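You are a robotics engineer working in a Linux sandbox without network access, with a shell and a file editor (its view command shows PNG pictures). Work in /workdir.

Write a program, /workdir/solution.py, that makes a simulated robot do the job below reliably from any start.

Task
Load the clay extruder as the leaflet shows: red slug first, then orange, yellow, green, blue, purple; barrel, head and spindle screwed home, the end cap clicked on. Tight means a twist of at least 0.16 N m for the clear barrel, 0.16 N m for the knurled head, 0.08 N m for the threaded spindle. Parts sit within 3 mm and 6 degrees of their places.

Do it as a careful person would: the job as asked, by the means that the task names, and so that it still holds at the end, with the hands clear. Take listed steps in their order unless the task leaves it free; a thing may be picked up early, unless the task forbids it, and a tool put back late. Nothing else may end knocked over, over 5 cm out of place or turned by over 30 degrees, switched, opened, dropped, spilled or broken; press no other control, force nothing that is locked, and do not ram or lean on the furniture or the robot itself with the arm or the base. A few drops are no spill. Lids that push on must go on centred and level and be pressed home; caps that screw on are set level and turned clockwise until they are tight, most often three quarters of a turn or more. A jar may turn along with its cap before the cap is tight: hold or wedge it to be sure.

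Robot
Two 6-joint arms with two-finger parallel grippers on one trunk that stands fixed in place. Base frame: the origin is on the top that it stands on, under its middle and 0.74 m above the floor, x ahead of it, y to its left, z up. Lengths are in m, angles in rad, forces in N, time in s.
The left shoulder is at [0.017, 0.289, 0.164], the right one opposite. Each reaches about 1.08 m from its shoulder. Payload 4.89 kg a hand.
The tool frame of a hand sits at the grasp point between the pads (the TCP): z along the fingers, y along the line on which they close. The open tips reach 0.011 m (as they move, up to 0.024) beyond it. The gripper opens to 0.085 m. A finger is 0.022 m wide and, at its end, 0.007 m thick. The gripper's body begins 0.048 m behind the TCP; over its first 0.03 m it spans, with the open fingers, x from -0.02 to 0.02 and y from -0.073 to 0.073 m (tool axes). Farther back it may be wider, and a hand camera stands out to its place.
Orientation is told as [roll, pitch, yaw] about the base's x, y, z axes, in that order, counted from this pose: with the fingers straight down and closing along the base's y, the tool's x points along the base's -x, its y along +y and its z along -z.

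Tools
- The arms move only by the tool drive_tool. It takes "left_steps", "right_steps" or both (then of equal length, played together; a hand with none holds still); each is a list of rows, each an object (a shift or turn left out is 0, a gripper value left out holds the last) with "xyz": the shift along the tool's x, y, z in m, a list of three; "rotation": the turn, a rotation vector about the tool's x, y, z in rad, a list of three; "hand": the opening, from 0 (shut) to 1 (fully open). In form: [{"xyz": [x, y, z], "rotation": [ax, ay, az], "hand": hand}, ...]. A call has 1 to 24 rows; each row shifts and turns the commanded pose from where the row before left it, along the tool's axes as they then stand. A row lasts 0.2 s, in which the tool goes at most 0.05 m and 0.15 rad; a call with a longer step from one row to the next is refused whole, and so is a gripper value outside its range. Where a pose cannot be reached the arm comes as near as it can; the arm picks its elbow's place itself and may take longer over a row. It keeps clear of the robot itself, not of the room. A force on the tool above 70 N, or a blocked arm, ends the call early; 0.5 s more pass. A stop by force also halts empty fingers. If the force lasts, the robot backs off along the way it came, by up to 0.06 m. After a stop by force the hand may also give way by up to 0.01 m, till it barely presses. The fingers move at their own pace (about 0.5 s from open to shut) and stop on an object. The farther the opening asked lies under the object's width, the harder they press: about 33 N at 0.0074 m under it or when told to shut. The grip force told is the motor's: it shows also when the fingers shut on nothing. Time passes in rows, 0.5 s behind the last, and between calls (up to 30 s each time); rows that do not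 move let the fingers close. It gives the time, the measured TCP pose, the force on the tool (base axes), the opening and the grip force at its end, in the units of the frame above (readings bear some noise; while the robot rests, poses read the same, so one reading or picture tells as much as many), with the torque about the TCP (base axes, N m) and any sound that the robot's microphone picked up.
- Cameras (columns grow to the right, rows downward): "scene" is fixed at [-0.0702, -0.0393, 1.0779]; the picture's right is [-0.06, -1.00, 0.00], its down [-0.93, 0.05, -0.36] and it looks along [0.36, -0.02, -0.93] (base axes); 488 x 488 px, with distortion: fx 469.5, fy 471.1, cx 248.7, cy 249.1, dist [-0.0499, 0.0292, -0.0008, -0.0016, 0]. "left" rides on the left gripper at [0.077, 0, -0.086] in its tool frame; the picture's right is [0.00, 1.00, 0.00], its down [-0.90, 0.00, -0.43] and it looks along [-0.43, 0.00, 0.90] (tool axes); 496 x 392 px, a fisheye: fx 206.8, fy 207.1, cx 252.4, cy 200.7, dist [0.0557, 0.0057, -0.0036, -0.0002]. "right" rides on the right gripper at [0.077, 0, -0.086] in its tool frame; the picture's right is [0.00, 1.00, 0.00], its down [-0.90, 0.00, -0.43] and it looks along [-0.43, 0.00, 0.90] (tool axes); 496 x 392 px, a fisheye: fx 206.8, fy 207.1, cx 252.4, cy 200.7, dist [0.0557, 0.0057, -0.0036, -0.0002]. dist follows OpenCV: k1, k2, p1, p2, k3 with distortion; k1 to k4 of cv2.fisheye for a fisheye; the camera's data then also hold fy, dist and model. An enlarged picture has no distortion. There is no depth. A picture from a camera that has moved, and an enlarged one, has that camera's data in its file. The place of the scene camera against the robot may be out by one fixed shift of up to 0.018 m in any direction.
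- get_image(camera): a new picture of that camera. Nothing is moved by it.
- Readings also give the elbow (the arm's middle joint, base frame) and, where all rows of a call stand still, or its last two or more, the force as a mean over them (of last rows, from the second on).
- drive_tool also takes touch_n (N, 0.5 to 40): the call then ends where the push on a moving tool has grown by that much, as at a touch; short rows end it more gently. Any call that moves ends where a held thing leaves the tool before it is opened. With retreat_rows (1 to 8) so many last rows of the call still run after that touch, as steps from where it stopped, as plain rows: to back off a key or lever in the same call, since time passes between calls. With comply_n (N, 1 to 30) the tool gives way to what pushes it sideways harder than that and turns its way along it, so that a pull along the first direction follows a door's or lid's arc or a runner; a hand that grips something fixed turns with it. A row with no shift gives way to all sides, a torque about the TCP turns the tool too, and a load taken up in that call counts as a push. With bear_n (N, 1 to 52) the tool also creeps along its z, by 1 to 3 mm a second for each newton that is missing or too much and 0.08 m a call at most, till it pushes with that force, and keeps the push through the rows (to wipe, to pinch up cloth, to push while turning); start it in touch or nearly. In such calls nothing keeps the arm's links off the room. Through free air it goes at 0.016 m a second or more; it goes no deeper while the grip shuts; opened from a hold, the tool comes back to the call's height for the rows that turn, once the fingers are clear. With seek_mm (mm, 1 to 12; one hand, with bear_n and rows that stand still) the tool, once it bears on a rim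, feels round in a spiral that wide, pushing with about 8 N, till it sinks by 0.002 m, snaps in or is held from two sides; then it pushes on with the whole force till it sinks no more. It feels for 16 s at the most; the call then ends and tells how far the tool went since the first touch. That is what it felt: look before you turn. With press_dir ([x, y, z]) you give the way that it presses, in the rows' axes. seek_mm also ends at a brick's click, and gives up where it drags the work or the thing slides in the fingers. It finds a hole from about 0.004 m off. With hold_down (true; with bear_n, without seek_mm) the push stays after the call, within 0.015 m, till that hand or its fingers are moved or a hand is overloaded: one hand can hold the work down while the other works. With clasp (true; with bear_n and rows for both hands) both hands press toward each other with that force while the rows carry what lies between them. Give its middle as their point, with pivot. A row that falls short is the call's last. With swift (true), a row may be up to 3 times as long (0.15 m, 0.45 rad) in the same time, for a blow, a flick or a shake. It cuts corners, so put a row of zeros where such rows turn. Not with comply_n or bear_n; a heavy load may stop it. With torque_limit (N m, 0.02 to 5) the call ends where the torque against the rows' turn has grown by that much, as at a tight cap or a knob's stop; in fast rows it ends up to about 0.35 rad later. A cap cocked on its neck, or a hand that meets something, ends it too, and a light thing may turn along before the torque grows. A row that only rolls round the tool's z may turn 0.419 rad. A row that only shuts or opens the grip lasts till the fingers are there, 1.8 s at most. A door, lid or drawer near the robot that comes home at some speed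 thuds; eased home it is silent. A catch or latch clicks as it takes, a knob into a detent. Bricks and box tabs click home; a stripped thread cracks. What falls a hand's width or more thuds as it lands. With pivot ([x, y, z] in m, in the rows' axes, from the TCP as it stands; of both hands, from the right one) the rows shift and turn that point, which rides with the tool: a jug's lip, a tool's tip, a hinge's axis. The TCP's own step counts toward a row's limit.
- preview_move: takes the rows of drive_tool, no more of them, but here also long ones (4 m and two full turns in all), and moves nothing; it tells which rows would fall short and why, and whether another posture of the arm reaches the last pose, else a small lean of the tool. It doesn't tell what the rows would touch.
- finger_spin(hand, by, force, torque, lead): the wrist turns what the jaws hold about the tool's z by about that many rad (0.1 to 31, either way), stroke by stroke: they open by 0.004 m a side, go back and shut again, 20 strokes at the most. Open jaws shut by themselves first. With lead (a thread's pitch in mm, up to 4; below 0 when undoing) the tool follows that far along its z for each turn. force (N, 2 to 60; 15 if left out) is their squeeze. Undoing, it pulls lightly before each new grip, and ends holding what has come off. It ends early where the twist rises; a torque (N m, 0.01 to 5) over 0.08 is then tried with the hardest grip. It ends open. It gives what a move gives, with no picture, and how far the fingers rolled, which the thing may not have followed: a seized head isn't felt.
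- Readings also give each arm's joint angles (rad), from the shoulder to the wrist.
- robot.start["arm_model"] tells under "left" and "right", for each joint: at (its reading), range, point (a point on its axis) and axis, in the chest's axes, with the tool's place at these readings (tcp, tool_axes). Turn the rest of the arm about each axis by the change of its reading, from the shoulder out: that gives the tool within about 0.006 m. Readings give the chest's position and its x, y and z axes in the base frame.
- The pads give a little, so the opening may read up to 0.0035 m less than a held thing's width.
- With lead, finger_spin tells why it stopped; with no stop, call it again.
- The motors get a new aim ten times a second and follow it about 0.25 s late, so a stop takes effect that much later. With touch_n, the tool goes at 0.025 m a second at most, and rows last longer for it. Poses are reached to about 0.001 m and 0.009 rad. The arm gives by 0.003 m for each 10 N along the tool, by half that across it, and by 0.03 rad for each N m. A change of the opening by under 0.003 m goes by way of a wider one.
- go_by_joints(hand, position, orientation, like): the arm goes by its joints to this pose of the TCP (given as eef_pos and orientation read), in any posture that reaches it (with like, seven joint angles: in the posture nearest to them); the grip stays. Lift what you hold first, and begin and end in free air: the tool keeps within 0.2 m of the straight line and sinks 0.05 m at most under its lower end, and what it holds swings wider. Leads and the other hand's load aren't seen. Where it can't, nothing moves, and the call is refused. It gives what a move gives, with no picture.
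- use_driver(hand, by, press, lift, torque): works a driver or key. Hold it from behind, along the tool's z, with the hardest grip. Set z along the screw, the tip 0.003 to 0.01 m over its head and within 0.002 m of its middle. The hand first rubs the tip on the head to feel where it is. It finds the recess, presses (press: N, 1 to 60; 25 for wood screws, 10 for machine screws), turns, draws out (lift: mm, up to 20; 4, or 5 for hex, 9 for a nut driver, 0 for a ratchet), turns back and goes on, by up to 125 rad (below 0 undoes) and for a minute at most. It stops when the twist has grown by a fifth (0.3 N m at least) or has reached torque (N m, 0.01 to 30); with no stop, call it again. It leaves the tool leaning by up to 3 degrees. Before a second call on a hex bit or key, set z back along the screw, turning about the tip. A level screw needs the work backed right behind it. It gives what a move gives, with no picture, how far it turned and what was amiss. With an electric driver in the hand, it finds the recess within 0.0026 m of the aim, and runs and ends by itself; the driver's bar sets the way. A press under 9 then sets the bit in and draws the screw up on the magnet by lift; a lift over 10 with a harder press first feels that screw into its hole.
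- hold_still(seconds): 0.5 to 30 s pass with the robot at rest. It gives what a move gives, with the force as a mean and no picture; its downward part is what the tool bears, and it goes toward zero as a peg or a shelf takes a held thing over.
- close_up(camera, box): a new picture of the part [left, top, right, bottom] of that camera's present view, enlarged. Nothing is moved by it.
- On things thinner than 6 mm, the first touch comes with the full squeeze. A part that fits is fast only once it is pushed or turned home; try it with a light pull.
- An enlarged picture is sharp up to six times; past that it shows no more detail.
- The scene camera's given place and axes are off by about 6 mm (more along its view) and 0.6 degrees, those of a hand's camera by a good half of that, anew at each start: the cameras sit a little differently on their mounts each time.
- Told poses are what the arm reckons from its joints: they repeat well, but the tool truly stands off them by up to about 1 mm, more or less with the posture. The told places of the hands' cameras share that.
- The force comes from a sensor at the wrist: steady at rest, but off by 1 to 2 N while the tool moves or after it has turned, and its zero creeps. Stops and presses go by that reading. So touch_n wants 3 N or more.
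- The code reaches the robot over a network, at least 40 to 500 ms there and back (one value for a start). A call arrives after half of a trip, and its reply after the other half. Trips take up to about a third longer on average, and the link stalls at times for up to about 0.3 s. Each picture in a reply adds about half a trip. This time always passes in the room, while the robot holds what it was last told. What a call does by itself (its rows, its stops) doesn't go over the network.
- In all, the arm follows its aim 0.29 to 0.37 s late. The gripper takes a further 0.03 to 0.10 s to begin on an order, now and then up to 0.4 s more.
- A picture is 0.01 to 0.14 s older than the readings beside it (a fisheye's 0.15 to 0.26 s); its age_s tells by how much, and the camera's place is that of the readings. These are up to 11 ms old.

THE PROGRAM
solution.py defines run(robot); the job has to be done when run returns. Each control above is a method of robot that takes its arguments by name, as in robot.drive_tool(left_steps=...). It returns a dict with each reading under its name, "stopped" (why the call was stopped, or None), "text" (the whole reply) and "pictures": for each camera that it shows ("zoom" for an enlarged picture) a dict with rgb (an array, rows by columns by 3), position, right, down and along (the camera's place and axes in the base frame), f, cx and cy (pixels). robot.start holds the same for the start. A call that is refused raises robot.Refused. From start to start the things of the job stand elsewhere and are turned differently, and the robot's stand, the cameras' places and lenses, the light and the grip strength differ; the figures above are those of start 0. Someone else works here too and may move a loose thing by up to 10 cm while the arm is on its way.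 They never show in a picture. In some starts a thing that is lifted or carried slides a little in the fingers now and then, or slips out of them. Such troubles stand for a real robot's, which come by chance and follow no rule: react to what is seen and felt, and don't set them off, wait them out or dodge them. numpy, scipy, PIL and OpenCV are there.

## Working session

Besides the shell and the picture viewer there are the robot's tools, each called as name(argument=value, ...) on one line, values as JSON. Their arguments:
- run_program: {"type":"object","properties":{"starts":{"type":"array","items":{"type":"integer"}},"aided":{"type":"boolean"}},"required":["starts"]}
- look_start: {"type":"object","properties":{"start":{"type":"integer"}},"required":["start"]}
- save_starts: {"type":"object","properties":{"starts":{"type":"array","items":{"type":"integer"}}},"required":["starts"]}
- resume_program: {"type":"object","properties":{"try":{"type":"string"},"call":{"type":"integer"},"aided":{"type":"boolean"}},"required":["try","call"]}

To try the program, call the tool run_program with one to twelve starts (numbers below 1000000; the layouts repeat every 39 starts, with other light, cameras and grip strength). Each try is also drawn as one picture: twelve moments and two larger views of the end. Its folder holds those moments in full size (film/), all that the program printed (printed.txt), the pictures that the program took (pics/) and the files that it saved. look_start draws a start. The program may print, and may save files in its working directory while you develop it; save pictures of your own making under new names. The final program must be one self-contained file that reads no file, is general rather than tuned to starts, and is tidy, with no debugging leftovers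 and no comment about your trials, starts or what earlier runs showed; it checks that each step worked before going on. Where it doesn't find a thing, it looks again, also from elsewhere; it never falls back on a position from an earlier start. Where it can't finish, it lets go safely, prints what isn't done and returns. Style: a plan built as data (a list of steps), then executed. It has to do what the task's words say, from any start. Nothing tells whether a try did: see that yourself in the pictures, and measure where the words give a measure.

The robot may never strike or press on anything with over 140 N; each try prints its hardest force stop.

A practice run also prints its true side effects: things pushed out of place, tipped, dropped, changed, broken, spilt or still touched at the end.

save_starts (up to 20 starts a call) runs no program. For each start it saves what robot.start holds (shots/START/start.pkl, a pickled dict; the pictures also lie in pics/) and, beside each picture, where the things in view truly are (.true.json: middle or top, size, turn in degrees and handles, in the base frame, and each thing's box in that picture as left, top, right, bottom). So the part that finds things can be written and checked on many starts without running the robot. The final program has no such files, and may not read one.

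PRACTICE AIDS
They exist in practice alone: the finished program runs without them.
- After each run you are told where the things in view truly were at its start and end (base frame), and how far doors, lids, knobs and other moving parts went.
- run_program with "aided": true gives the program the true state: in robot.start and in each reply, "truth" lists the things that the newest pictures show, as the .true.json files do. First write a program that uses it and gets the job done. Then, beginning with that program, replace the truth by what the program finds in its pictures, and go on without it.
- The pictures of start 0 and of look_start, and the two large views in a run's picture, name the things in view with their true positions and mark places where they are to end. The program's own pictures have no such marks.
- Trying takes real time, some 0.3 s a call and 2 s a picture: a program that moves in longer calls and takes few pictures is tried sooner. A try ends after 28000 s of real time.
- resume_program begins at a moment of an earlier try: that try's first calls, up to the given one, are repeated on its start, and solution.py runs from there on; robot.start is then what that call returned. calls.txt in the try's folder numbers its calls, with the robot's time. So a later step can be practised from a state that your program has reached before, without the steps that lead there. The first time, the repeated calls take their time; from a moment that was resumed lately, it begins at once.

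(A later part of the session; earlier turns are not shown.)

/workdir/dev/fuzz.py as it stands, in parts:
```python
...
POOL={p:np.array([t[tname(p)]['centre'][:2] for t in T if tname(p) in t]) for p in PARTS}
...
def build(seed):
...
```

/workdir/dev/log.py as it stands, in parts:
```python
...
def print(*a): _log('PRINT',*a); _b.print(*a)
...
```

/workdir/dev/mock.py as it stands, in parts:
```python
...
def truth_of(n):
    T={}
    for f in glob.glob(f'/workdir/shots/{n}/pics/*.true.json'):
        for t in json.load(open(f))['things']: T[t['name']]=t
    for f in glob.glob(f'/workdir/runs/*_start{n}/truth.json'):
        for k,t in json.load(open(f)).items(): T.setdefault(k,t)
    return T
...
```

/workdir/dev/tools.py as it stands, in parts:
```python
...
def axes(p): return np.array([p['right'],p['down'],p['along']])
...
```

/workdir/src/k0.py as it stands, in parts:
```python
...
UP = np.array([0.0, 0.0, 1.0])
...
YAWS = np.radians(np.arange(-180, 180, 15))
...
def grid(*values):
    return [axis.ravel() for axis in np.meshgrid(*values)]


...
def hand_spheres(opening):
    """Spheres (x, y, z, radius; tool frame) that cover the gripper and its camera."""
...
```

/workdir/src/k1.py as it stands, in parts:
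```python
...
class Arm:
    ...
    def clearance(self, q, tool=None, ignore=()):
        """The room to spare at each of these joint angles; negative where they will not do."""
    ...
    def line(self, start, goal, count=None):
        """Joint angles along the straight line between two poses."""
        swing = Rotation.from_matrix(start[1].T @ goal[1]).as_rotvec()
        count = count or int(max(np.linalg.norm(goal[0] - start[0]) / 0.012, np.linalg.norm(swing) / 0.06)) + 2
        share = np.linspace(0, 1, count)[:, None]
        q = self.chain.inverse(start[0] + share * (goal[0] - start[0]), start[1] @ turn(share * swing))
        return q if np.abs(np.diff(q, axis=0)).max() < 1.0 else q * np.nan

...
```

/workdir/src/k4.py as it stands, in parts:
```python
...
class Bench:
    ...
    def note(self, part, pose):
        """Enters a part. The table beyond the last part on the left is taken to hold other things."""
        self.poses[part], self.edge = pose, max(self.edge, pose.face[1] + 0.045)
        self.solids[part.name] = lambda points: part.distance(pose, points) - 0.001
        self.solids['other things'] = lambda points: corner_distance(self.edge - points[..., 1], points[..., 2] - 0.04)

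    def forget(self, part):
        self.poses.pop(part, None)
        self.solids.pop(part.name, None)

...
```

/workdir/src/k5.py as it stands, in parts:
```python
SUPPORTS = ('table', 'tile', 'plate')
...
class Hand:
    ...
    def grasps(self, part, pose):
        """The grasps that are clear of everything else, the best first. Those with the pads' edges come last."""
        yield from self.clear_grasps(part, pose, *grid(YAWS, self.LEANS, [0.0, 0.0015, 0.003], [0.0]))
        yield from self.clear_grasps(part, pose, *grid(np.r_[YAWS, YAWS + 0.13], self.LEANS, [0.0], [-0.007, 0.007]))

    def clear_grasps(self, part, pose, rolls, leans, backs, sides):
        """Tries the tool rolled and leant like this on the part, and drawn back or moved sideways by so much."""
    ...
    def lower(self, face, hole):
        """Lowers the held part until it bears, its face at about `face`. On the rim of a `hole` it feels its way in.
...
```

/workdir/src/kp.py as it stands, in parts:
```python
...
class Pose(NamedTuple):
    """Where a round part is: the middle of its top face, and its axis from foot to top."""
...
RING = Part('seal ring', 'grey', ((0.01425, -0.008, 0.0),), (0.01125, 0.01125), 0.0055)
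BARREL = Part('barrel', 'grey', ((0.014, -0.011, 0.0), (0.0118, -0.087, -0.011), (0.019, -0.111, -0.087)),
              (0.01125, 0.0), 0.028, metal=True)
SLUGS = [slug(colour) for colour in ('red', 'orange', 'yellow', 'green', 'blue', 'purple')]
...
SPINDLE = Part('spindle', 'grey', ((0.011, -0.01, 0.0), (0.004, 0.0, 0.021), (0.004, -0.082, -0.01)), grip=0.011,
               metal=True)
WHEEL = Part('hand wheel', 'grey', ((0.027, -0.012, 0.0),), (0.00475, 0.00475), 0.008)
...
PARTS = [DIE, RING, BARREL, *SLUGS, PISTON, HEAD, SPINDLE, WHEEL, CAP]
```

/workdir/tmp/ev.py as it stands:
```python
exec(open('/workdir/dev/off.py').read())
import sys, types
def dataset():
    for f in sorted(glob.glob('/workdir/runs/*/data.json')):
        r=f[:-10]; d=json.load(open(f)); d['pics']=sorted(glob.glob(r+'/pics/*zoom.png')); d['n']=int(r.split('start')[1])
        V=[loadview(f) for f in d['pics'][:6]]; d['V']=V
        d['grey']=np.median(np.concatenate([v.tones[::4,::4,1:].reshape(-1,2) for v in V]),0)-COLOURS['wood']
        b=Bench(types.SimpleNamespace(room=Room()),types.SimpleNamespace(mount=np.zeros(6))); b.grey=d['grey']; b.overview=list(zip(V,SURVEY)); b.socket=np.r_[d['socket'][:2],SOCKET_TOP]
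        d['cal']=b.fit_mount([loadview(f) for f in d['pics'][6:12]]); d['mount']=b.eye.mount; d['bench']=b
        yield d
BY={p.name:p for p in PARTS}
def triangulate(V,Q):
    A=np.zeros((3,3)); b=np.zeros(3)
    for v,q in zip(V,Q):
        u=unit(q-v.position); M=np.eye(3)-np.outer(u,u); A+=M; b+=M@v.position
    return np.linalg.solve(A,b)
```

```bash
cd /workdir && cat src/k4.py src/k5.py
```

```text
SURVEY_SPOTS = np.array([[0.42, -0.42, 0], [0.24, -0.44, 0], [0.12, -0.18, 0], [0.41, -0.09, 0], [0.41, 0.22, 0],
                         [0.13, 0.16, 0]])
SURVEY_ANGLES = ((0.0, 0.0), (0.4, 1.6), (0.4, -1.6))
SOCKET_TOP = 0.062


class Bench:
    """What is known of the table: the fixtures, the loose parts and where the camera sits."""

    def __init__(self, arm, eye):
        self.arm, self.eye, self.solids = arm, eye, arm.room.solids
        self.poses, self.sure, self.overview, self.angles = {}, set(), [], cycle(SURVEY_ANGLES)
        self.socket, self.stand_yaw, self.hole, self.edge = None, 0.0, None, -np.inf
        self.solids['unseen'] = self.unseen

    def unseen(self, points):
        """The room that a tall part may take up while its place is not known."""
        barred = np.maximum(points[..., 2] - 0.125, -post_distance(points, self.arm.chain.base, 0.27, 1.0))
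        return np.ones_like(barred) if {BARREL, SPINDLE} <= self.sure else barred

    def note(self, part, pose):
        """Enters a part. The table beyond the last part on the left is taken to hold other things."""
        self.poses[part], self.edge = pose, max(self.edge, pose.face[1] + 0.045)
        self.solids[part.name] = lambda points: part.distance(pose, points) - 0.001
        self.solids['other things'] = lambda points: corner_distance(self.edge - points[..., 1], points[..., 2] - 0.04)

    def forget(self, part):
        self.poses.pop(part, None)
        self.solids.pop(part.name, None)

    def clashes(self, part, pose):
        """The other parts that are noted in the same place."""
        return {other for other, where in self.poses.items()
                if other is not part and other.distance(where, part.middle(pose)) < -0.001}

    def explore(self):
        self.solids['leaflet'] = lambda points: box_distance(points, [0.6, 0.0, 0.0], [0.22, 1.0, 0.27])
        self.solids['wall'] = lambda points: 0.63 - points[..., 0]
        self.survey()
        self.socket = self.find_fixtures()
        self.calibrate()
        self.find_fixtures()
        self.poses[SOCKET] = Pose(self.socket, UP)
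        self.sure.add(SOCKET)

    def survey(self):
        """Takes wide views of the whole table, each time from another side, and evens out their colour cast."""
        slant, yaw = next(self.angles)
        overview = []
        for spot in SURVEY_SPOTS:
            with suppress(Trouble):
                self.eye.aim(spot, 0.42, slant, yaw)
                overview.append((self.eye.shoot(spot, 0.2), spot))
        if not overview:
            raise Trouble('no view of the table')
        tints = np.concatenate([view.tones[::4, ::4, 1:].reshape(-1, 2) for view, _ in overview])
        cast = np.float32([0, *(np.median(tints, 0) - COLOURS['wood'])])
        for view, _ in overview:
            view.tones -= cast
        self.overview, self.eye.cast = overview, self.eye.cast + cast

    def find_fixtures(self):
        """Finds the extruder's stand, the tile and the leaflet in the overview. Gives about where the socket is."""
        step = 0.002
        level = np.dstack(np.meshgrid(np.arange(0.0, 0.7, step), np.arange(-0.6, 0.4, step), 0.004, indexing='ij'))
        other, light = [], []
        for view, _ in self.overview:
            wood = likeness(view, 'wood')
            other.append(view.sample(1 - wood, level))
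            light.append(view.sample(np.float32(view.tones[..., 0] > np.median(view.tones[wood > 0.5, 0])), level))
        other, light = np.nan_to_num(np.fmin.reduce(other)), np.nan_to_num(np.fmax.reduce(light))

        def rectangle(layer, back, front, side, yaws):
            around = [(back - 0.015, back, -side, side), (front, front + 0.015, -side, side),
                      (back, front, -side - 0.015, -side), (back, front, side, side + 0.015)]
            return find_shape(layer, step, [(back, front, -side, side)], around, yaws)

        few = np.radians(np.arange(-20, 21))
        stand = rectangle(other * (1 - light) * (level[..., 0] > 0.11), -0.039, 0.056, 0.06, few)
        tile = rectangle(other * light, -0.0575, 0.0575, 0.085, np.radians(np.arange(-90, 90, 3)))
        leaflet = find_shape(other, step, [(0.0, 0.04, -0.21, 0.21)],
                             [(-0.025, 0.0, -0.25, 0.25), (0.0, 0.03, -0.26, -0.22), (0.0, 0.03, 0.22, 0.26)], few)
        if min(stand.score, leaflet.score) < 0.35:
            raise Trouble('the stand or the leaflet was not found')
        self.stand_yaw = stand.yaw
        foot, back = level[leaflet.cell], turn(UP * leaflet.yaw)[:, 0]
        self.solids['leaflet'] = lambda points: np.maximum(
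            box_distance(points, foot + 0.1 * back, [0.105, 0.22, 0.27], leaflet.yaw),
            (points - foot) @ (0.45 * UP - 0.893 * back) - np.clip(0.15 * points[..., 2], 0.002, 0.01))
        self.solids['wall'] = lambda points: foot[0] + 0.19 - points[..., 0]
        if tile.score > 0.35:
            self.solids['tile'] = lambda points: box_distance(
                points, level[tile.cell] * [1, 1, 0], [0.0595, 0.087, 0.0055], tile.yaw)
        self.solids['plate'] = lambda points: box_distance(
            self.on_stand(points), [0.0085, 0, 0], [0.0495, 0.062, 0.0075])
        self.solids['stand'] = lambda points: np.minimum(
            box_distance(self.on_stand(points), [0.0105, 0, 0], [0.037, 0.023, 0.051]),
            post_distance(points, self.socket, 0.015, SOCKET_TOP))
        return np.r_[level[stand.cell][:2], SOCKET_TOP]

    def on_stand(self, points):
        return (points - self.socket * [1, 1, 0]) @ turn(UP * self.stand_yaw)

    def ground(self, point):
        """The height of what a thing at this place stands on."""
        return max([0.0] + [top for name, top in (('tile', 0.006), ('plate', 0.008))
                            if name in self.solids and self.solids[name](point * [1, 1, 0]) < 0.003])

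    @contextmanager
    def foreseeing(self, top):
        """For planning: the room as it will be once the stack on the stand is this high."""
        self.solids['stack'] = lambda points: post_distance(points, self.socket, 0.026, top)
        try:
            yield
        finally:
            del self.solids['stack']

    def calibrate(self):
        """Looks at the socket from several sides, which tells both where it is and how the camera sits."""
        views, pixels = [], []
        for distance, slant, yaw in ((0.28, 0.0, 0.0), (0.15, 0.4, 0.0), (0.15, 0.0, 1.6), (0.28, 0.4, 1.6),
                                     (0.15, 0.4, -1.6), (0.15, 0.0, -1.6)):
            self.eye.aim(self.socket, distance, slant, yaw, ignore=['stand'])
            view = self.eye.shoot(self.socket, 0.035)
            _, pose = search(view, SOCKET, self.socket, 0.015, [UP], whole=False)[0]
            pose, fit = refine(SOCKET, pose, [view], [0.002, 0.002, 0.004, 0.001], whole=False)
            if fit[0, FACE] > 0.4:
                views.append(view)
                pixels.append(view.project(pose.face))
        if len(views) < 4:
            raise Trouble('the socket was not found')
        spread = np.repeat([0.003, 0.006, 0.01], [3, 3, 2])

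        def misfit(x):
            socket, off = self.socket + np.r_[x[6:] * spread[6:], 0], []
            for view, pixel in zip(views, pixels):
                view.correct(x[:6] * spread[:6])
                off.append((view.project(socket) - pixel) / view.focal * np.linalg.norm(socket - view.position))
            return np.r_[np.ravel(off) / 0.00025, x]

        found = least_squares(misfit, np.zeros(8), loss='soft_l1', f_scale=2).x * spread
        self.eye.mount, self.socket = found[:6], self.socket + np.r_[found[6:], 0]
        for view, _ in self.overview:
            view.correct(self.eye.mount)


SUPPORTS = ('table', 'tile', 'plate')
FITS, DOUBTFUL = 0.6, 0.47
BEARS = 0.0025
BLOCK_FLOOR, BLOCK_TOP = 0.006, 0.036


class Finder:
    """Finds the loose parts: roughly in wide views, then exactly from close by."""

    def __init__(self, bench):
        self.bench, self.eye = bench, bench.eye

    def sightings(self, part, views, axes=(UP,)):
        """Where the part may be in these wide views, as (score, pose, view)."""
        height = part.height + BLOCK_FLOOR * (part is SPINDLE and len(axes) == 1)
        return [(score, pose, view) for view, spot in views
                for score, pose in search(view, part, spot + height * UP, 0.21, axes, len(axes) > 1) if score > 0.35]

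    def taken(self, part, pose, view):
        """Whether what shows there is the robot, the leaflet, the socket or another part."""
        if any(self.bench.solids[name](pose.face) < 0 for name in ('trunk', 'idle arm', 'leaflet')):
            return True
        ray = pose.face + np.linspace(-0.12, 0.12, 49)[:, None] * unit(view.position - pose.face)
        return any(other.distance(where, ray).min() < 0 for other, where in self.bench.poses.items()
                   if other is not part)

    def take_stock(self):
        """Notes every part still missing where the overview shows it, the clearest first."""
        missing = [part for part in PARTS if part not in self.bench.poses]
        found = [(*each, part) for part in missing for each in self.sightings(part, self.bench.overview)]
        for _, pose, view, part in sorted(found, key=lambda each: -each[0]):
            if part not in self.bench.poses and not self.taken(part, pose, view):
                self.bench.note(part, pose)

    def leads(self, part):
        """Poses worth a close look: the last known one, then what ever wider looks turn up."""
        bench = self.bench

        def likeliest(views):
            for axes in ([UP], LYING[::3] if part.slender else np.vstack([LYING[:36:4], LEANING[1::6]])):
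                found = self.sightings(part, views, axes)
                found = [(score - 0.3 * self.taken(part, pose, view), pose) for score, pose, view in found]
                for score, pose in sorted(found, key=lambda each: -each[0])[:4]:
                    if score > 0.4:
                        yield pose

        last = bench.poses.get(part)
        if last:
            yield last
            bench.sure.discard(part)
            spot = last.face * [1, 1, 0]
            self.eye.aim(spot, 0.36)
            yield from likeliest([(self.eye.shoot(spot, 0.17), spot)])
        for _ in SURVEY_ANGLES:
            bench.survey()
            yield from likeliest(bench.overview)

    def locate(self, part):
        """The part's pose, freshly measured. A doubtful fit counts only if no look turns up a better one."""
        tried, best = [], (DOUBTFUL, None)
        for lead in self.leads(part):
            if any(np.linalg.norm(part.middle(lead) - each) < 0.012 for each in tried):
                continue
            with suppress(Trouble):
                quality, pose = self.examine(part, lead)
                tried.append(part.middle(lead))
                if quality > best[0] and not self.bench.clashes(part, pose) & self.bench.sure:
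                    best = quality, pose
            if best[0] > FITS:
                break
        if best[1] is None:
            raise Trouble(f'the {part.name} was not found')
        return self.accept(part, best[1])

    def examine(self, part, lead):
        """Measures the part from two sides, and makes sure which end is which where that matters."""
        lies = part.slender and lead.tilt > 0.5
        target, span = (part.middle(lead), 0.09) if lies else (lead.face, 0.045)
        views = []
        for distance, slant in ((0.19, 0.0), (0.17, 0.5)):
            self.eye.aim(target, distance, slant, ignore=[part.name], shun=views)
            views.append(self.eye.shoot(target, span))
        beside = self.bench.arm.room.distance(part.middle(lead), ['table', 'unseen', part.name])
        quality, pose = measure(part, views, part.standing(lead), beside < part.extent + 0.005 and not part.slender)
        sunk = self.bench.ground(pose.face) + part.drop(pose.axis) - pose.face[2]
        quality -= 0.15 * (sunk > 0.005 + 0.1 * part.height)
        if quality < DOUBTFUL or part.reversible or part.slender:
            return quality, pose
        if abs(pose.axis[2]) < 0.9:
            self.eye.aim(part.middle(pose), 0.16, 0.8, ignore=[part.name], along=pose.axis)
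            views.append(self.eye.shoot(part.middle(pose), 0.04))
        return quality, righted(part, pose, views[-1])

    def accept(self, part, pose):
        """Notes a measured pose. One that stands about plumb on the ground is taken to do so exactly."""
        bench, plumb = self.bench, np.copysign(UP, pose.axis[2])
        in_block = part is SPINDLE and pose.tilt < 2 * LEVEL
        height = part.drop(plumb) + (BLOCK_FLOOR if in_block else bench.ground(pose.face))
        if (in_block or pose.axis @ plumb > np.cos(LEVEL)) and abs(pose.face[2] - height) < 0.005:
            pose = Pose(np.r_[pose.face[:2], height], plumb)
            if in_block:
                bench.hole = pose.face - part.height * UP
                bench.solids['block'] = lambda points: post_distance(points, bench.hole, 0.036, BLOCK_TOP)
        bench.note(part, pose)
        bench.sure.add(part)
        for other in set(bench.poses) - bench.sure:
            if part in bench.clashes(other, bench.poses[other]):
                bench.forget(other)
        return pose

    def glance(self, part, pose):
        """One picture from where the camera is, of a part that should be about at this pose."""
        lies = pose.tilt > 0.5
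        target, span = (part.middle(pose), part.extent / 2 + 0.024) if lies else (pose.face, part.radius + 0.018)
        return match(part, [self.eye.shoot(target, span)], part.standing(pose), [pose.axis], 0.008,
                     [0.002, 0.002, 0.0002, 0.002], lies or not part.slender)


class Grasp(NamedTuple):
    """A tool pose that pinches a part at `pose`. A `square` one takes it upright, straight from above and deep."""
    cost: float
    place: np.ndarray
    axes: np.ndarray
    pose: Pose
    square: bool


class Hand:
    """Picks parts up, lowers them and sets them down."""

    LEANS = np.radians([-150, -135, -90, -75, -60, -45, -30, -20, -10, 0, 10, 20, 30, 45, 60, 75, 90, 135, 150])
    HOVER = 0.05

    def __init__(self, bench, finder):
        self.bench, self.finder, self.arm = bench, finder, bench.arm
        self.part, self.held, self.width = None, None, 0.0
        self.failed, self.doubted = [], -UP

    @property
    def carried(self):
        place, axes = self.arm.pose
        return Pose(place + axes @ self.held.face, axes @ self.held.axis)

    @property
    def lean(self):
        """The lean of the tool at which the held part is upright."""
        return float(np.arctan2(self.held.axis[0], -self.held.axis[2]))

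    def grasps(self, part, pose):
        """The grasps that are clear of everything else, the best first. Those with the pads' edges come last."""
        yield from self.clear_grasps(part, pose, *grid(YAWS, self.LEANS, [0.0, 0.0015, 0.003], [0.0]))
        yield from self.clear_grasps(part, pose, *grid(np.r_[YAWS, YAWS + 0.13], self.LEANS, [0.0], [-0.007, 0.007]))

    def clear_grasps(self, part, pose, rolls, leans, backs, sides):
        """Tries the tool rolled and leant like this on the part, and drawn back or moved sideways by so much."""
        arm = self.arm
        aside = unit(np.cross(UP, pose.axis)) if pose.axis[:2].any() else np.array([0.0, 1.0, 0.0])
        axes = np.stack([np.cross(aside, pose.axis), aside, pose.axis], 1) @ tool_axes(rolls, leans)
        useful = (axes[:, 2, 2] < -0.55) & (np.abs(leans) < pose.tilt + 0.55)
        axes, leans, backs, sides = axes[useful], leans[useful], backs[useful], sides[useful]
        pinch = np.stack([np.clip(sides - 0.006 * np.sin(2 * leans), -0.008, 0.008), 0 * leans,
                          tip_reach(2 * part.radius) - 0.006 * np.sin(leans) ** 2 + backs], 1)
        depths = np.interp(np.abs(leans), np.radians([45, 90, 135]),
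                           [part.grip, min(part.grip, part.height - 0.012), part.height - part.grip])
        places = pose.face - depths[:, None] * pose.axis - np.einsum('nij,nj->ni', axes, pinch)
        fingers, q = hand_spheres(part.gape), arm.chain.inverse(places, axes)
        tips = np.vstack([hand_spheres(2 * part.radius), fingers])
        centres = np.einsum('nij,kj->nki', axes, tips[:, :3]) + places[:, None]
        above = (arm.room.distance(centres, set(self.bench.solids) - set(SUPPORTS)) - tips[:, 3]).min(1)
        spare = np.where(above > 0.0012, arm.clearance(q, fingers, (part.name, *SUPPORTS)), -1.0)
        cameras = places + axes @ (CAMERA_IN_TOOL - self.HOVER * UP)
        sight = pose.face + np.linspace(0.15, 0.8, 8)[:, None] * (cameras - pose.face)[:, None]
        hidden = np.clip(0.014 - arm.room.distance(sight, (part.name, *SUPPORTS)).min(1), 0, 0.014)
        square = (leans == 0) & (backs < 0.002) & (sides == 0) & (pose.tilt < 1e-3)
        camera_low = (leans < -1) & (leans > -2)
        cost = 2 * np.abs(leans) + ~square + (450 * backs) ** 2 + (sides != 0) + np.abs(axes[:, 2, 1])
        cost += 3 * camera_low + 50 * hidden
        cost += sum(np.abs(axes[..., 1] @ line) > 0.95 for other, line in self.failed if other is part)
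        for cost, i in arm.ranked(places, axes, cost, spare):
            if self.can_leave(part, places[i], axes[i], self.HOVER * UP):
                yield Grasp(cost, places[i], axes[i], pose, square[i])

    def can_leave(self, part, place, axes, lift):
        """Whether the fingers, open round the part, can be both drawn back from this pose and lifted from it."""
        ways = [self.arm.line((place, axes), (place + way, axes)) for way in (-self.HOVER * axes[:, 2], lift)]
        return self.arm.clearance(np.vstack(ways), hand_spheres(part.gape), [part.name]).min() > 0

    def approach(self, part):
        """Takes the open hand to just short of the best grasp, and gives that."""
        arm, found = self.arm, self.finder.locate(part)
        arm.grip(part.gape)
        options = sorted((grasp for pose in part.readings(found) for grasp in islice(self.grasps(part, pose), 6)),
                         key=lambda grasp: grasp.cost)
        goals = [(grasp.place - self.HOVER * grasp.axes[:, 2], grasp.axes) for grasp in options]
        best = arm.choose(goals, f'grip the {part.name}')
        self.failed.append((part, options[best].axes[:, 1]))
        arm.travel(*goals[best])
        return options[best]

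    def pick(self, part):
        """Takes the part. Tells whether it is held squarely, fit to be put in its place.

        A last glance shows whether it has been moved; two measurements that agree outweigh that glance.
        """
        arm = self.arm
        _, place, axes, pose, square = self.approach(part)
        quality, seen = self.finder.glance(part, pose)
        if quality < 0.35 or np.linalg.norm(seen.face - pose.face) > 0.004:
            if np.linalg.norm(pose.face - self.doubted) > 0.003:
                self.doubted = pose.face
                raise Trouble(f'the {part.name} is no longer where it was')
            seen = pose
        place = place + (seen.face - pose.face) * [1, 1, 0]
        pose = Pose(np.r_[seen.face[:2], pose.face[2]], pose.axis)
        arm.shift(place - (part.grip + part.top + 0.004) * axes[:, 2], stride=0.012, touch_n=8)
        arm.settle()
        if not arm.shift(place, stride=0.004, touch_n=6) and (place - arm.pose[0]) @ axes[:, 2] > 0.002:
            raise Trouble(f'the fingers met something on the way to the {part.name}')
        if not -0.0045 < arm.grip(0.0) - 2 * part.radius < 0.003:
            raise Trouble(f'the fingers missed the {part.name}')
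        self.failed.pop()
        self.hold(part, pose)
        depth = tip_reach(arm.opening) - self.held.face[2]
        under_shelf = pose.face[2] < 0.04 and self.bench.solids['stand'](pose.face) < part.radius
        arm.shift(arm.aim[0] + self.HOVER * (-axes[:, 2] if under_shelf else UP), stride=0.012)
        self.feel()
        return square and depth > part.grip - 0.0025

    def hold(self, part, pose):
        """Notes that the fingers have shut on the part at this pose. They centre it between them."""
        place, axes = self.arm.pose
        self.part, self.width = part, self.arm.opening
        self.held = Pose((pose.face - place) @ axes * [1, 0, 1], unit(pose.axis @ axes * [1, 0, 1]))
        self.bench.forget(part)
        points = np.vstack([rim(self.held, radius, height, 8)[0] for radius, low, high in part.body
                            for height in np.linspace(low, high, int((high - low) / 0.02) + 2)])
        self.arm.load = np.insert(points, 3, 0.0, 1)

    def feel(self):
        if self.arm.opening < self.width - 0.004:
            raise Trouble(f'the {self.part.name} slipped in the fingers')

    def lower(self, face, hole):
        """Lowers the held part until it bears, its face at about `face`. On the rim of a `hole` it feels its way in.

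        Tells how much higher than that it stays.
        """
        arm = self.arm
        for _ in range(2):
            arm.shift(face - 0.009 * UP - arm.aim[1] @ self.held.face, stride=0.002, touch_n=5)
            self.feel()
            if self.carried.face[2] < face[2] + BEARS:
                break
        else:
            if hole:
                arm.seek(force=10, reach_mm=4)
                self.feel()
        return self.carried.face[2] - face[2]

    def release(self, pose, way):
        """Leaves the part at this pose, and draws the open fingers back by this way."""
        part = self.part
        self.arm.grip(part.gape)
        self.part, self.held, self.arm.load = None, None, np.zeros((0, 4))
        self.bench.note(part, pose)
        self.arm.shift(self.arm.aim[0] + way, stride=0.012)

    def free_spots(self, part):
        """Places on the bare table where the part can be gripped straight from above, the handiest first."""
        bench, arm = self.bench, self.arm
        spots = np.stack(grid(np.arange(0.1, 0.47, 0.02), np.arange(-0.46, 0.3, 0.02), [0.0]), 1)
        rings = np.vstack([rim(Pose(0 * UP, UP), radius, 0.0, 12)[0] for radius in (0.012, 0.028, 0.045)])
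        wood = np.fmax.reduce([view.sample(likeness(view, 'wood'), spots[:, None] + rings)
                               for view, _ in bench.overview])
        room = arm.room.distance(spots + 0.002 * UP, ['table'])
        spots = spots[(np.nan_to_num(wood).min(1) > 0.5) & (room > part.radius + 0.025)]
        index, yaws = grid(np.arange(len(spots)), YAWS[::3])
        q = arm.chain.inverse(spots[index] + (part.height - part.grip + 0.024) * UP, tool_axes(yaws))
        with bench.foreseeing(0.265):
            clear = arm.clearance(q, hand_spheres(part.gape), SUPPORTS) > 0.006
        ease = np.minimum(np.bincount(index, clear), 5)
        cost = 4 * np.linalg.norm(spots - arm.aim[0] * [1, 1, 0], axis=1) - 0.3 * ease
        return [spots[i] for i in np.argsort(cost) if ease[i] >= 2]

    def set_down(self):
        """Stands the held part on a free spot of the table; the spindle goes back into its block.

        A part that is held by its foot is laid on its side, from where the next grasp can stand it up.
        """
        arm, part, in_block = self.arm, self.part, self.part is SPINDLE
        spots = np.reshape(self.bench.hole if in_block else self.free_spots(part)[:45:3], (-1, 3))
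        over = (0.025 + BLOCK_TOP * in_block) * UP
        topples = 0.62 * np.arctan2(part.body[-1][0], part.height / 2)
        index, yaws, tilts = grid(np.arange(len(spots)), YAWS, np.linspace(0, topples, int(topples / 0.15) + 1))
        axes = tool_axes(yaws, self.lean - np.sign(self.lean) * (tilts + np.pi / 2 * (abs(self.lean) > 2)))
        leaning = axes @ self.held.axis
        faces = spots[index] + leaning * [1, 1, 0] * part.height + part.drop(leaning)[:, None] * UP
        places, fingers = faces - axes @ self.held.face, hand_spheres(part.gape)
        lowest = (axes[:, 2] @ fingers[:, :3].T + places[:, 2:] - fingers[:, 3]).min(1)
        spare = np.where(lowest > 0.001, arm.clearance(arm.chain.inverse(places, axes), fingers, ['table']), -1.0)
        clear = [i for _, i in arm.ranked(places, axes, 0.03 * index + (8 if part.slender else 2) * tilts, spare)
                 if self.can_leave(part, places[i], axes[i], over)]
        i = clear[arm.choose([(places[i] + over, axes[i]) for i in clear], f'set the {part.name} down')]
        arm.travel(places[i] + over, axes[i])
        arm.settle()
        if self.lower(faces[i], in_block) > 0.022:
            raise Trouble(f'the {part.name} met something on its way down')
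        self.release(Pose(spots[index[i]] + part.height * UP, UP), -self.HOVER * axes[i][:, 2])

    def fetch(self, part):
        """Takes the part squarely; one that can only be taken aslant is first stood where it can."""
        for _ in range(4):
            if self.pick(part):
                return
            self.set_down()
        raise Trouble(f'the {part.name} could not be gripped squarely')

    def empty(self):
        """Sets down whatever is still held, or notes about where it fell, and takes the open hand clear."""
        arm, part = self.arm, self.part
        if part is None:
            arm.grip(max(arm.opening + 0.012, 0.037))
            if arm.clearance(arm.joints)[0] < 0.02:
                arm.shift(arm.aim[0] - self.HOVER * arm.aim[1][:, 2], stride=0.012, touch_n=8)
        elif arm.grip(0.0) > 0.004:
            self.width = arm.opening
            arm.shift(arm.aim[0] + self.HOVER * UP, stride=0.008)
            self.set_down()
        else:
            fall = np.linspace(self.carried.face * [1, 1, 0], self.carried.face - part.height * UP, 100)
            landing = fall[arm.room.distance(fall, ('unseen', 'other things')) < 0.001][-1]
            self.release(Pose(landing + part.height * UP, UP), self.HOVER * UP)

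    def abandon(self):
        """The last resort: lowers what is held onto whatever lies under it, and lets go."""
        if self.part:
            self.lower(self.carried.face * [1, 1, 0], False)
            self.release(self.carried, self.HOVER * UP)
```

```bash
cd /workdir && cat src/k6.py
```

```text
ATTEMPTS = 8


class Step(NamedTuple):
    """One step of the plan. `rests` is the height of the part's face when it is let go or turned, `home` after."""
    action: str
    part: Part = None
    rests: float = 0.0
    home: float = 0.0
    pitch: float = 0.0
    torque: float = 0.0

    def __str__(self):
        return self.action.replace('_', ' ') + (f' the {self.part.name}' if self.part else '')


LEAFLET = [Step('seat', DIE, 0.07, 0.07),
           Step('seat', RING, 0.07, 0.07),
           Step('screw_on', BARREL, 0.169, 0.163, pitch=0.002, torque=0.25),
           *[Step('load', part, 0.169, 0.082 + 0.012 * index) for index, part in enumerate(SLUGS)],
           Step('load', PISTON, 0.168, 0.157),
           Step('tamp', PISTON, 0.157, 0.157),
           Step('screw_on', HEAD, 0.181, 0.175, pitch=0.002, torque=0.25),
           Step('screw_on', SPINDLE, 0.253, 0.244, pitch=0.003, torque=0.14),
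           Step('seat', WHEEL, 0.256, 0.256),
           Step('click_on', CAP, 0.272, 0.271)]


def summit(steps):
    """How high the stack on the stand is once these steps are done."""
    return max([SOCKET_TOP] + [step.home + step.part.top for step in steps])


def make_plan():
    """Look round, make room for the growing stack, then follow the leaflet."""
    plan = [Step('park'), Step('explore'), Step('find', BARREL), Step('find', SPINDLE)]
    plan += [Step('make_room_for', step.part, home=summit(LEAFLET[:index])) for index, step in enumerate(LEAFLET)
             if index > 2 and step.part is not SPINDLE and step.action != 'tamp']
    return plan + LEAFLET


class Fitter:
    """Carries out the steps of the plan, each action by the method of its name, and checks each."""

    def __init__(self, robot):
        self.arm = Arm(robot, 'right', Room())
        self.idle = Arm(robot, 'left', self.arm.room)
        self.eye = Eye(self.arm)
        self.bench = Bench(self.arm, self.eye)
        self.finder = Finder(self.bench)
        self.hand = Hand(self.bench, self.finder)
        self.done = []

    def attempt(self, step):
        """Carries out a step, starting it afresh after any trouble. Tells whether it got done."""
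        for _ in range(ATTEMPTS):
            try:
                getattr(self, step.action)(step)
                self.done += [step] if step in LEAFLET else []
                return True
            except Trouble as trouble:
                print(f'{step}: {trouble}')
                if not self.recover():
                    break
        return False

    def recover(self):
        for _ in range(3):
            with suppress(Trouble):
                self.hand.empty()
                return True
        with suppress(Trouble):
            self.hand.abandon()
        return self.hand.part is None

    def park(self, _):
        """Raises both hands and folds the left arm away behind its own base."""
        idle = self.idle
        for arm in (self.arm, idle):
            arm.shift(np.r_[arm.aim[0][:2], 0.42], stride=0.04)
        folded = np.array([idle.joints[0], -0.55, 1.85, 1.3, np.pi / 2, 0.0])
        for q in (folded, np.r_[-2.7, folded[1:]], np.array([-2.7, -0.05, 1.5, 1.45, np.pi / 2, 0.0])):
            if not idle.follow(np.linspace(idle.joints, q, 60)):
                raise Trouble('the left arm stopped on its way')
        root, fore, _ = idle.chain.spheres(idle.joints, idle.shape())
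        balls = np.vstack([root[0, [1, 2, 3, 4, 6, 8, 10, 12, 14, 16, 19, 20, 22]], fore[0, [2, 4]]])
        self.bench.solids['idle arm'] = lambda points: ball_distance(points, balls) - 0.028

    def explore(self, _):
        self.bench.explore()
        self.finder.take_stock()

    def find(self, step):
        self.finder.locate(step.part)
        self.finder.take_stock()

    def make_room_for(self, step):
        """Moves a part aside if the stack, once it is this high, would hem it in."""
        if step.part in self.bench.poses:
            with self.bench.foreseeing(step.home):
                best = next(self.hand.grasps(step.part, self.bench.poses[step.part]), None)
            if not (best and best.square):
                self.hand.pick(step.part)
                self.hand.set_down()

    def on_axis(self, height):
        return np.r_[self.bench.socket[:2], height]

    @property
    def stack(self):
        return ['stand'] + [step.part.name for step in self.done]

    def hover(self, step, point, lean):
        """Takes this point of the tool to a little above the stack, with room to go down from there."""
        arm = self.arm
        axes = tool_axes(YAWS, np.full(len(YAWS), lean))
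        lowest, places = (self.on_axis(height) - axes @ point
                          for height in (step.home, summit(self.done) + step.part.height + 0.025))
        spare = np.minimum(arm.clearance(arm.chain.inverse(places, axes)),
                           arm.clearance(arm.chain.inverse(lowest, axes), hand_spheres(step.part.gape), self.stack))
        goals = [(places[i], axes[i]) for _, i in arm.ranked(places, axes, 0.0, spare)]
        arm.travel(*goals[arm.choose(goals, 'reach the stand')])
        arm.shift(arm.aim[0] - 0.018 * UP, stride=0.006, touch_n=6)
        arm.settle(0.0005)

    def bring(self, step):
        """Fetches the part and lowers it onto the stack until it bears where it should."""
        self.hand.fetch(step.part)
        self.hover(step, self.hand.held.face, self.hand.lean)
        if not -0.007 < self.hand.lower(self.on_axis(step.rests), True) < BEARS:
            raise Trouble('it does not bear where it should')

    def leave(self, step):
        self.hand.release(Pose(self.on_axis(step.home), UP), (step.part.grip + 0.035) * UP)
        self.arm.settle(0.002)

    def shows(self, step, least):
        """Whether the part shows in its place: looks from two sides, and from two more if that leaves a doubt."""
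        target, views = self.on_axis(step.home), []
        depth = max(summit(self.done) - step.home, 0)
        lowest, highest = -0.012 if step.part in SLUGS else -0.003, 0.008 if step.action == 'load' else 0.003
        for _ in range(2):
            with suppress(Trouble):
                for distance, slant in ((0.14 + depth, 0.0), (0.14, 0.65)):
                    self.eye.aim(target, distance, slant, ignore=self.stack + [step.part.name], shun=views)
                    views.append(self.eye.shoot(target, 0.04))
                quality, pose = match(step.part, views[-2:], target, [UP], 0.006, [0.003, 0.003, 0.004, 0.1], False)
                off = pose.face - target
                if quality > least and np.hypot(*off[:2]) < 0.003 and lowest < off[2] < highest:
                    return True
        return False

    def inspect(self, step):
        if not self.shows(step, 0.4):
            raise Trouble('it does not show in its place')

    def seat(self, step):
        """Puts on a part that stays by its own weight, unless it has fallen into its place on the way."""
        last = self.bench.poses.get(step.part)
        if last and last.face[2] > SOCKET_TOP and self.shows(step, 0.4 if step.part in SLUGS else FITS):
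            self.bench.note(step.part, Pose(self.on_axis(step.home), UP))
        else:
            self.bring(step)
            self.leave(step)
            self.inspect(step)

    load = seat

    def tamp(self, step):
        """Presses on the piston with the corner of one finger, which lays flat any slug that has wedged."""
        arm, gape, lean = self.arm, step.part.gape, 0.55
        corner = np.array([-0.011, gape / 2 + 0.004, tip_reach(gape)])
        point = corner + 0.0045 * np.array([np.cos(lean), 0.0, np.sin(lean)])
        arm.grip(gape)
        self.hover(step, point, lean)
        arm.shift(self.on_axis(step.home - 0.004) - arm.aim[1] @ point, stride=0.002, touch_n=8)
        height = (arm.pose[0] + arm.pose[1] @ corner)[2]
        arm.shift(arm.aim[0] + 0.04 * UP, stride=0.012)
        if height > step.home + BEARS:
            raise Trouble('it stands too high')

    def screw_on(self, step):
        """Turns the part until it is tight, which it has to be no sooner than at the end of its thread."""
        self.bring(step)
        thread, turned, tight = 2 * np.pi * (step.rests - step.home) / step.pitch, 0.0, False
        while not tight and turned < 2 * thread:
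            rolled, tight = self.arm.spin(1.3 * thread, step.pitch, step.torque)
            turned += max(rolled, 1.0)
        if not tight or turned < 0.75 * thread:
            self.arm.spin(-min(turned, thread) - 3, -step.pitch, step.torque * 2)
            self.hand.hold(step.part, Pose(self.on_axis(step.rests), UP))
            raise Trouble('it jammed on its thread' if tight else 'it does not get tight')
        self.leave(step)

    def click_on(self, step):
        """Presses the part on until it is heard to snap."""
        self.arm.sounds = ''
        self.bring(step)
        for force in (10, 14):
            if 'snap' not in self.arm.sounds:
                self.arm.shift(self.arm.aim[0] - 0.007 * UP, stride=0.002, touch_n=force)
        if 'snap' not in self.arm.sounds:
            raise Trouble('it did not click')
        self.leave(step)
        self.inspect(step)


def run(robot):
    plan, fitter = make_plan(), Fitter(robot)
    for step in plan:
        if not fitter.attempt(step) and step.action != 'make_room_for':
            print('Not done:', ', '.join(str(each) for each in LEAFLET if each not in fitter.done))
            return
    print('The extruder is loaded.')
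```

```bash
cd /workdir && cat dev/fuzz.py; awk 'length>120{print FILENAME": "FNR": "length}' solution.py; python3 -m pyflakes solution.py 2>&1 | head
```

```text
# python3 dev/fuzz.py FIRST LAST : planner on synthetic layouts (mock robot, no vision)
exec(open('/workdir/dev/ev.py').read())
cv2.setNumThreads(1)
D=list(dataset()); T=[truth_of(n) for n in range(27)]
POOL={p:np.array([t[tname(p)]['centre'][:2] for t in T if tname(p) in t]) for p in PARTS}
SL=np.vstack([POOL[s] for s in SLUGS]); POOL.update({s:SL for s in SLUGS})
measure=lambda p,v,near,*a:(1,Pose(near,UP)); righted=lambda p,pose,v:pose; match=lambda p,v,near,*a,**k:(1,Pose(near,UP))
def build(seed):
    rng=np.random.default_rng(seed); d=D[seed%len(D)]
    rob=Mock(d['n']); f=Fitter(rob); f.park(0); b=f.bench; b.overview=d['bench'].overview; b.find_fixtures(); b.socket=d['bench'].socket
    t=[l for l in d['looks'] if l[0]=='spindle'][0][3]; f.finder.accept(SPINDLE,Pose(np.r_[t['centre'][:2],0.088],UP))
    for p in rng.permutation(len(PARTS)):
        p=PARTS[p]
        if p is SPINDLE: continue
        while True:
            xy=POOL[p][rng.integers(len(POOL[p]))]+rng.normal(0,0.02,2); P=np.r_[xy,0.005]
            S=b.solids; g=b.ground(P)
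            if min(S['leaflet'](P)-0.02,S['trunk'](P)-0.03,S['stand'](P)-0.004,S['block'](P),post_distance(P,f.arm.chain.base,0.09,1),post_distance(P,f.idle.chain.base,0.09,1))<p.radius+0.002: continue
            if any(abs(S[k](P*[1,1,0]+0.002*UP))<0.001+p.body[-1][0] and S[k](P*[1,1,0])>-0.0049 for k in ('tile','plate') if k in S): continue
            if g>0 and p not in SLUGS: continue
            if any(np.hypot(*(q.face[:2]-xy))<p.body[-1][0]+o.body[-1][0]+0.02 for o,q in b.poses.items()): continue
            break
        f.finder.accept(p,Pose(np.r_[xy,g+p.height],UP))
    def locate(p):
        f.finder.examine(p,b.poses[p]); return b.poses[p]
    f.finder.locate=locate; f.finder.glance=lambda p,pose,**k:(1,pose)
    f.eye.shoot=lambda t,s:types.SimpleNamespace(position=f.arm.pose[0]+f.arm.pose[1]@CAMERA_IN_TOOL)
    grip0=f.arm.grip; f.cur=None
    f.arm.grip=lambda w:grip0(w if w else 2*f.cur.radius)
    f.hand.lower=lambda face,hole:(f.arm.shift(face-f.arm.aim[1]@f.hand.held.face),0)[1]; f.arm.spin=lambda by,p,t:(f.arm.shift(f.arm.aim[0]-0.006*UP),(18.5,True))[1]
    f.click_on=f.seat; f.hand.feel=lambda:None
    pk=f.hand.pick
    def pick(p): f.cur=p; return pk(p)
    f.hand.pick=pick
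    return f,rob
if __name__=='__main__' and sys.argv[0].endswith('fuzz.py'):
  import builtins
  ATTEMPTS=2
  for seed in (range(int(sys.argv[1]),int(sys.argv[2])) if len(sys.argv)==3 else map(int,sys.argv[2:])):
    f,rob=build(seed); t=time.time(); log=[]; b=f.bench
    print=lambda *a:log.append(a[0])
    for s in make_plan()[4:]:
        f.cur=s.part
        if not f.attempt(s):
            log.append('!! %s at %s'%(s,b.poses[s.part].face if s.part in b.poses else None))
            if s.action!='make_room_for': log.append('FAIL'); break
    builtins.print(seed,b.socket[:2],'sim',round(rob.t),'cpu',round(time.time()-t),log,flush=True)
python3.13: No module named pyflakes
```

```bash
cd /workdir && cat > dev/ring.py <<'EOF'
import sys; sys.argv=['x']
exec(open('/workdir/dev/fuzz.py').read().split("if __name__")[0])
f,rob=build(0); b=f.bench
for p in PARTS: b.forget(p)
for k in ('block','tile','other things'): b.solids.pop(k,None)
b.sure|={BARREL,SPINDLE}
# real positions near bases
for name,base in (('right',f.arm.chain.base),('left',f.idle.chain.base)):
    near=[(np.hypot(*(xy-base[:2])),np.degrees(np.arctan2(*(xy-base[:2])[::-1])),p.name) for p in PARTS if p not in SLUGS[1:] for xy in POOL[p] if np.hypot(*(xy-base[:2]))<0.17]
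    print(name,base,[(round(a,3),round(c),n) for a,c,n in sorted(near)])
    for part in (SLUGS[0],RING,WHEEL,BARREL):
      for r in (0.13,0.14,0.15):
        out=''
        for a in range(-120,121,15):
            xy=base[:2]+r*np.array([np.cos(np.radians(a)),np.sin(np.radians(a))])
            pose=Pose(np.r_[xy,part.height],UP); b.note(part,pose); b.solids.pop('other things')
            g=next(f.hand.grasps(part,pose),None)
            out+=' %4s'%('-' if g is None else 'S' if g.square else 'l')
            b.forget(part)
        print('%-10s %.2f'%(part.name,r),out)
    print(' '*15,''.join(' %4d'%a for a in range(-120,121,15)))
EOF
python3 dev/ring.py
```

```text
right [ 0.06  -0.42   0.164] [(np.float64(0.13), 24, 'red slug'), (np.float64(0.131), 18, 'red slug'), (np.float64(0.138), 41, 'die'), (np.float64(0.142), 83, 'red slug'), (np.float64(0.147), 76, 'red slug'), (np.float64(0.153), 53, 'red slug'), (np.float64(0.154), 10, 'red slug'), (np.float64(0.154), 83, 'red slug'), (np.float64(0.157), 86, 'red slug'), (np.float64(0.16), 12, 'red slug'), (np.float64(0.16), 3, 'red slug'), (np.float64(0.164), 82, 'red slug')]
red slug   0.13     l    l    l    l    l    l    l    l    l    l    l    l    l    l    l    l    l
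red slug   0.14     l    l    l    l    l    l    l    l    l    l    l    l    l    l    l    l    l
red slug   0.15     l    l    l    l    l    l    l    l    l    l    l    l    l    l    l    l    l
seal ring  0.13     l    l    l    l    l    l    l    l    l    l    l    l    l    l    l    l    l
seal ring  0.14     l    l    l    l    l    l    l    l    l    l    l    l    l    l    l    l    l
seal ring  0.15     l    l    l    l    l    l    l    l    l    l    l    l    l    l    l    l    l
hand wheel 0.13     l    l    l    l    l    l    l    l    l    l    l    l    l    l    l    l    l
hand wheel 0.14     l    l    l    l    l    l    l    l    l    l    l    l    l    l    l    l    l
hand wheel 0.15     l    l    l    l    l    l    l    l    l    l    l    l    l    l    l    l    l
barrel     0.13     l    l    l    l    l    l    l    l    l    l    l    l    l    l    l    l    l
barrel     0.14     l    l    l    l    l    l    l    l    l    l    l    l    l    l    l    l    l
barrel     0.15     l    l    l    l    l    l    l    l    l    l    l    l    l    l    l    l    l
                 -120 -105  -90  -75  -60  -45  -30  -15    0   15   30   45   60   75   90  105  120
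left [0.06  0.42  0.164] [(np.float64(0.131), -94, 'seal ring')]
red slug   0.13     l    l    l    l    l    l    l    l    l    l    -    -    -    -    -    -    -
red slug   0.14     l    l    l    l    l    l    l    l    l    l    -    -    -    -    -    -    -
red slug   0.15     S    S    S    S    S    S    S    S    l    l    -    -    -    -    -    -    -
seal ring  0.13     l    l    l    l    l    l    l    l    l    l    -    -    -    -    -    -    -
seal ring  0.14     l    l    l    l    l    l    l    l    l    l    -    -    -    -    -    -    -
seal ring  0.15     S    S    S    S    S    S    S    S    l    l    -    -    -    -    -    -    -
hand wheel 0.13     l    l    l    l    l    l    l    l    l    l    -    -    -    -    -    -    -
hand wheel 0.14     l    l    l    l    l    l    l    l    l    l    -    -    -    -    -    -    -
hand wheel 0.15     S    S    S    S    S    S    S    S    l    l    -    -    -    -    -    -    -
barrel     0.13     l    l    l    l    l    l    l    l    l    l    -    -    -    -    -    -    -
barrel     0.14     l    l    l    l    l    l    l    l    l    l    -    -    -    -    -    -    -
barrel     0.15     S    S    S    S    S    S    S    S    l    l    -    -    -    -    -    -    -
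                 -120 -105  -90  -75  -60  -45  -30  -15    0   15   30   45   60   75   90  105  120
```

```bash
cd /workdir && cat > dev/s31.py <<'EOF'
import sys; sys.argv=['x']
exec(open('/workdir/dev/fuzz.py').read().split("if __name__")[0])
f,rob=build(31); b=f.bench
tgt=min(b.poses,key=lambda p:np.hypot(*(b.poses[p].face[:2]-[0.094,-0.29])))
pose=b.poses[tgt]; print(tgt.name,pose, b.socket)
for p,q in b.poses.items():
    d=np.hypot(*(q.face[:2]-pose.face[:2]))
    if d<0.25: print(p.name,q.face.round(3),round(d,3))
print(next(f.hand.grasps(tgt,pose),None))
for k in list(b.solids):
    if k==tgt.name or k in SUPPORTS: continue
    s=b.solids.pop(k); g=next(f.hand.grasps(tgt,pose),None); b.solids[k]=s
    if g: print('without',k,round(g.cost,2),g.axes[:,2].round(2))
EOF
python3 dev/s31.py; python3 dev/fuzz.py x 31 31 2>&1 | head -3
```

```text
red slug Pose(face=array([ 0.094, -0.29 ,  0.012]), axis=array([0., 0., 1.])) [ 0.26  -0.052  0.062]
spindle [ 0.312 -0.191  0.088] 0.239
blue slug [ 0.275 -0.226  0.012] 0.192
green slug [ 0.138 -0.16   0.018] 0.137
end cap [ 0.126 -0.067  0.015] 0.225
red slug [ 0.094 -0.29   0.012] 0.0
purple slug [ 0.311 -0.332  0.012] 0.22
None
31 [ 0.26  -0.052] sim 129 cpu 8 ['make room for the red slug: no way to grip the red slug', 'make room for the red slug: no way to grip the red slug', '!! make room for the red slug at [ 0.094 -0.29   0.012]', 'load the red slug: no way to grip the red slug', 'load the red slug: no way to grip the red slug', '!! load the red slug at [ 0.094 -0.29   0.012]', 'FAIL']
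31 [ 0.26  -0.052] sim 129 cpu 7 ['make room for the red slug: no way to grip the red slug', 'make room for the red slug: no way to grip the red slug', '!! make room for the red slug at [ 0.094 -0.29   0.012]', 'load the red slug: no way to grip the red slug', 'load the red slug: no way to grip the red slug', '!! load the red slug at [ 0.094 -0.29   0.012]', 'FAIL']
```

```bash
cd /workdir && cat >> dev/s31.py <<'EOF'
print(list(b.solids))
h=f.hand; arm=f.arm
r0=arm.ranked
def rk(places,axes,cost,spare):
    print('n',len(spare),'spare>0',(spare>0).sum(),'max',spare.max().round(4)); out=r0(places,axes,cost,spare)
    for c,i in out[:8]:
        ways=[arm.line((places[i],axes[i]),(places[i]+w,axes[i])) for w in (-0.05*axes[i][:,2],0.05*UP)]
        print(round(c,2),axes[i][:,2].round(2),spare[i].round(4),[arm.clearance(w,hand_spheres(tgt.gape),[tgt.name]).min().round(4) for w in ways])
    return out
arm.ranked=rk
next(h.grasps(tgt,pose),None)
for k in list(b.solids):
    if k not in ('table','trunk',tgt.name): b.solids.pop(k)
print('alone'); print(next(h.grasps(tgt,pose),None))
EOF
python3 dev/s31.py | tail -40
```

```text
red slug Pose(face=array([ 0.094, -0.29 ,  0.012]), axis=array([0., 0., 1.])) [ 0.26  -0.052  0.062]
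spindle [ 0.312 -0.191  0.088] 0.239
blue slug [ 0.275 -0.226  0.012] 0.192
green slug [ 0.138 -0.16   0.018] 0.137
end cap [ 0.126 -0.067  0.015] 0.225
red slug [ 0.094 -0.29   0.012] 0.0
purple slug [ 0.311 -0.332  0.012] 0.22
None
['table', 'tile', 'plate', 'red slug', 'trunk', 'unseen', 'idle arm', 'leaflet', 'wall', 'stand', 'block', 'spindle', 'other things', 'blue slug', 'orange slug', 'head', 'barrel', 'die', 'seal ring', 'green slug', 'hand wheel', 'piston', 'yellow slug', 'end cap', 'purple slug']
n 504 spare>0 0 max -0.0777
n 672 spare>0 0 max -0.0093
alone
n 504 spare>0 17 max 0.0185
1.94 [-0.13 -0.48 -0.87] 0.0169 [np.float64(0.0045), np.float64(0.0045)]
2.08 [-0.25 -0.43 -0.87] 0.011 [np.float64(0.0045), np.float64(0.0045)]
2.11 [ 0.   -0.5  -0.87] 0.0112 [np.float64(0.0045), np.float64(0.0045)]
2.34 [ 0.13 -0.48 -0.87] 0.006 [np.float64(0.0045), np.float64(0.0045)]
2.39 [-0.13 -0.48 -0.87] 0.0177 [np.float64(0.0058), np.float64(0.0058)]
2.46 [-0.35 -0.35 -0.87] 0.001 [np.float64(0.001), np.float64(-0.0056)]
2.51 [-0.25 -0.43 -0.87] 0.0117 [np.float64(0.0058), np.float64(0.0058)]
2.54 [ 0.   -0.5  -0.87] 0.0119 [np.float64(0.0058), np.float64(0.0058)]
Grasp(cost=np.float64(1.9400151889621307), place=array([ 0.096, -0.284,  0.028]), axes=array([[ 0.224,  0.966, -0.129],
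       [ 0.837, -0.259, -0.483],
       [-0.5  ,  0.   , -0.866]]), pose=Pose(face=array([ 0.094, -0.29 ,  0.012]), axis=array([0., 0., 1.])), square=np.False_)
```

```bash
cd /workdir && cat > dev/s31.py <<'EOF'
import sys; sys.argv=['x']
exec(open('/workdir/dev/fuzz.py').read().split("if __name__")[0])
f,rob=build(31); b=f.bench
tgt=min(b.poses,key=lambda p:np.hypot(*(b.poses[p].face[:2]-[0.094,-0.29])))
pose=b.poses[tgt]; h=f.hand
print('tile distance',b.solids['tile'](pose.face*[1,1,0]+0.003*UP))
for backs,sides in (([0.0],[-.007,.007]),([0.002],[-.007,.007]),([0.003],[-.007,.007]),([0.0045],[0.0])):
    g=next(h.clear_grasps(tgt,pose,*grid(np.r_[YAWS,YAWS+0.13],h.LEANS,backs,sides)),None); print(backs,sides,g and (g.cost,g.place,g.axes[:,2]))
# real layouts: distance of parts off the tile from its edge
for n in range(27):
    t=truth_of(n); tl=[v for k,v in t.items() if 'tile' in k.lower()]
    if n==0: print(list(t)); print(tl)
EOF
python3 dev/s31.py | tail -40
```

```text
tile distance 0.014387190157140461
[0.0] [-0.007, 0.007] None
[0.002] [-0.007, 0.007] None
[0.003] [-0.007, 0.007] (np.float64(4.757445705036965), array([ 0.096, -0.284,  0.032]), array([-0.129, -0.483, -0.866]))
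[0.0045] [0.0] (np.float64(6.027404634176482), array([ 0.098, -0.282,  0.032]), array([-0.192, -0.462, -0.866]))
['brass die', 'seal ring', 'red clay slug', 'orange clay slug', 'yellow clay slug', 'green clay slug', 'blue clay slug', 'purple clay slug', 'white piston', 'hand wheel', 'clear barrel', 'knurled head', 'threaded spindle', 'teal end cap', 'extruder leaflet']
[]
```

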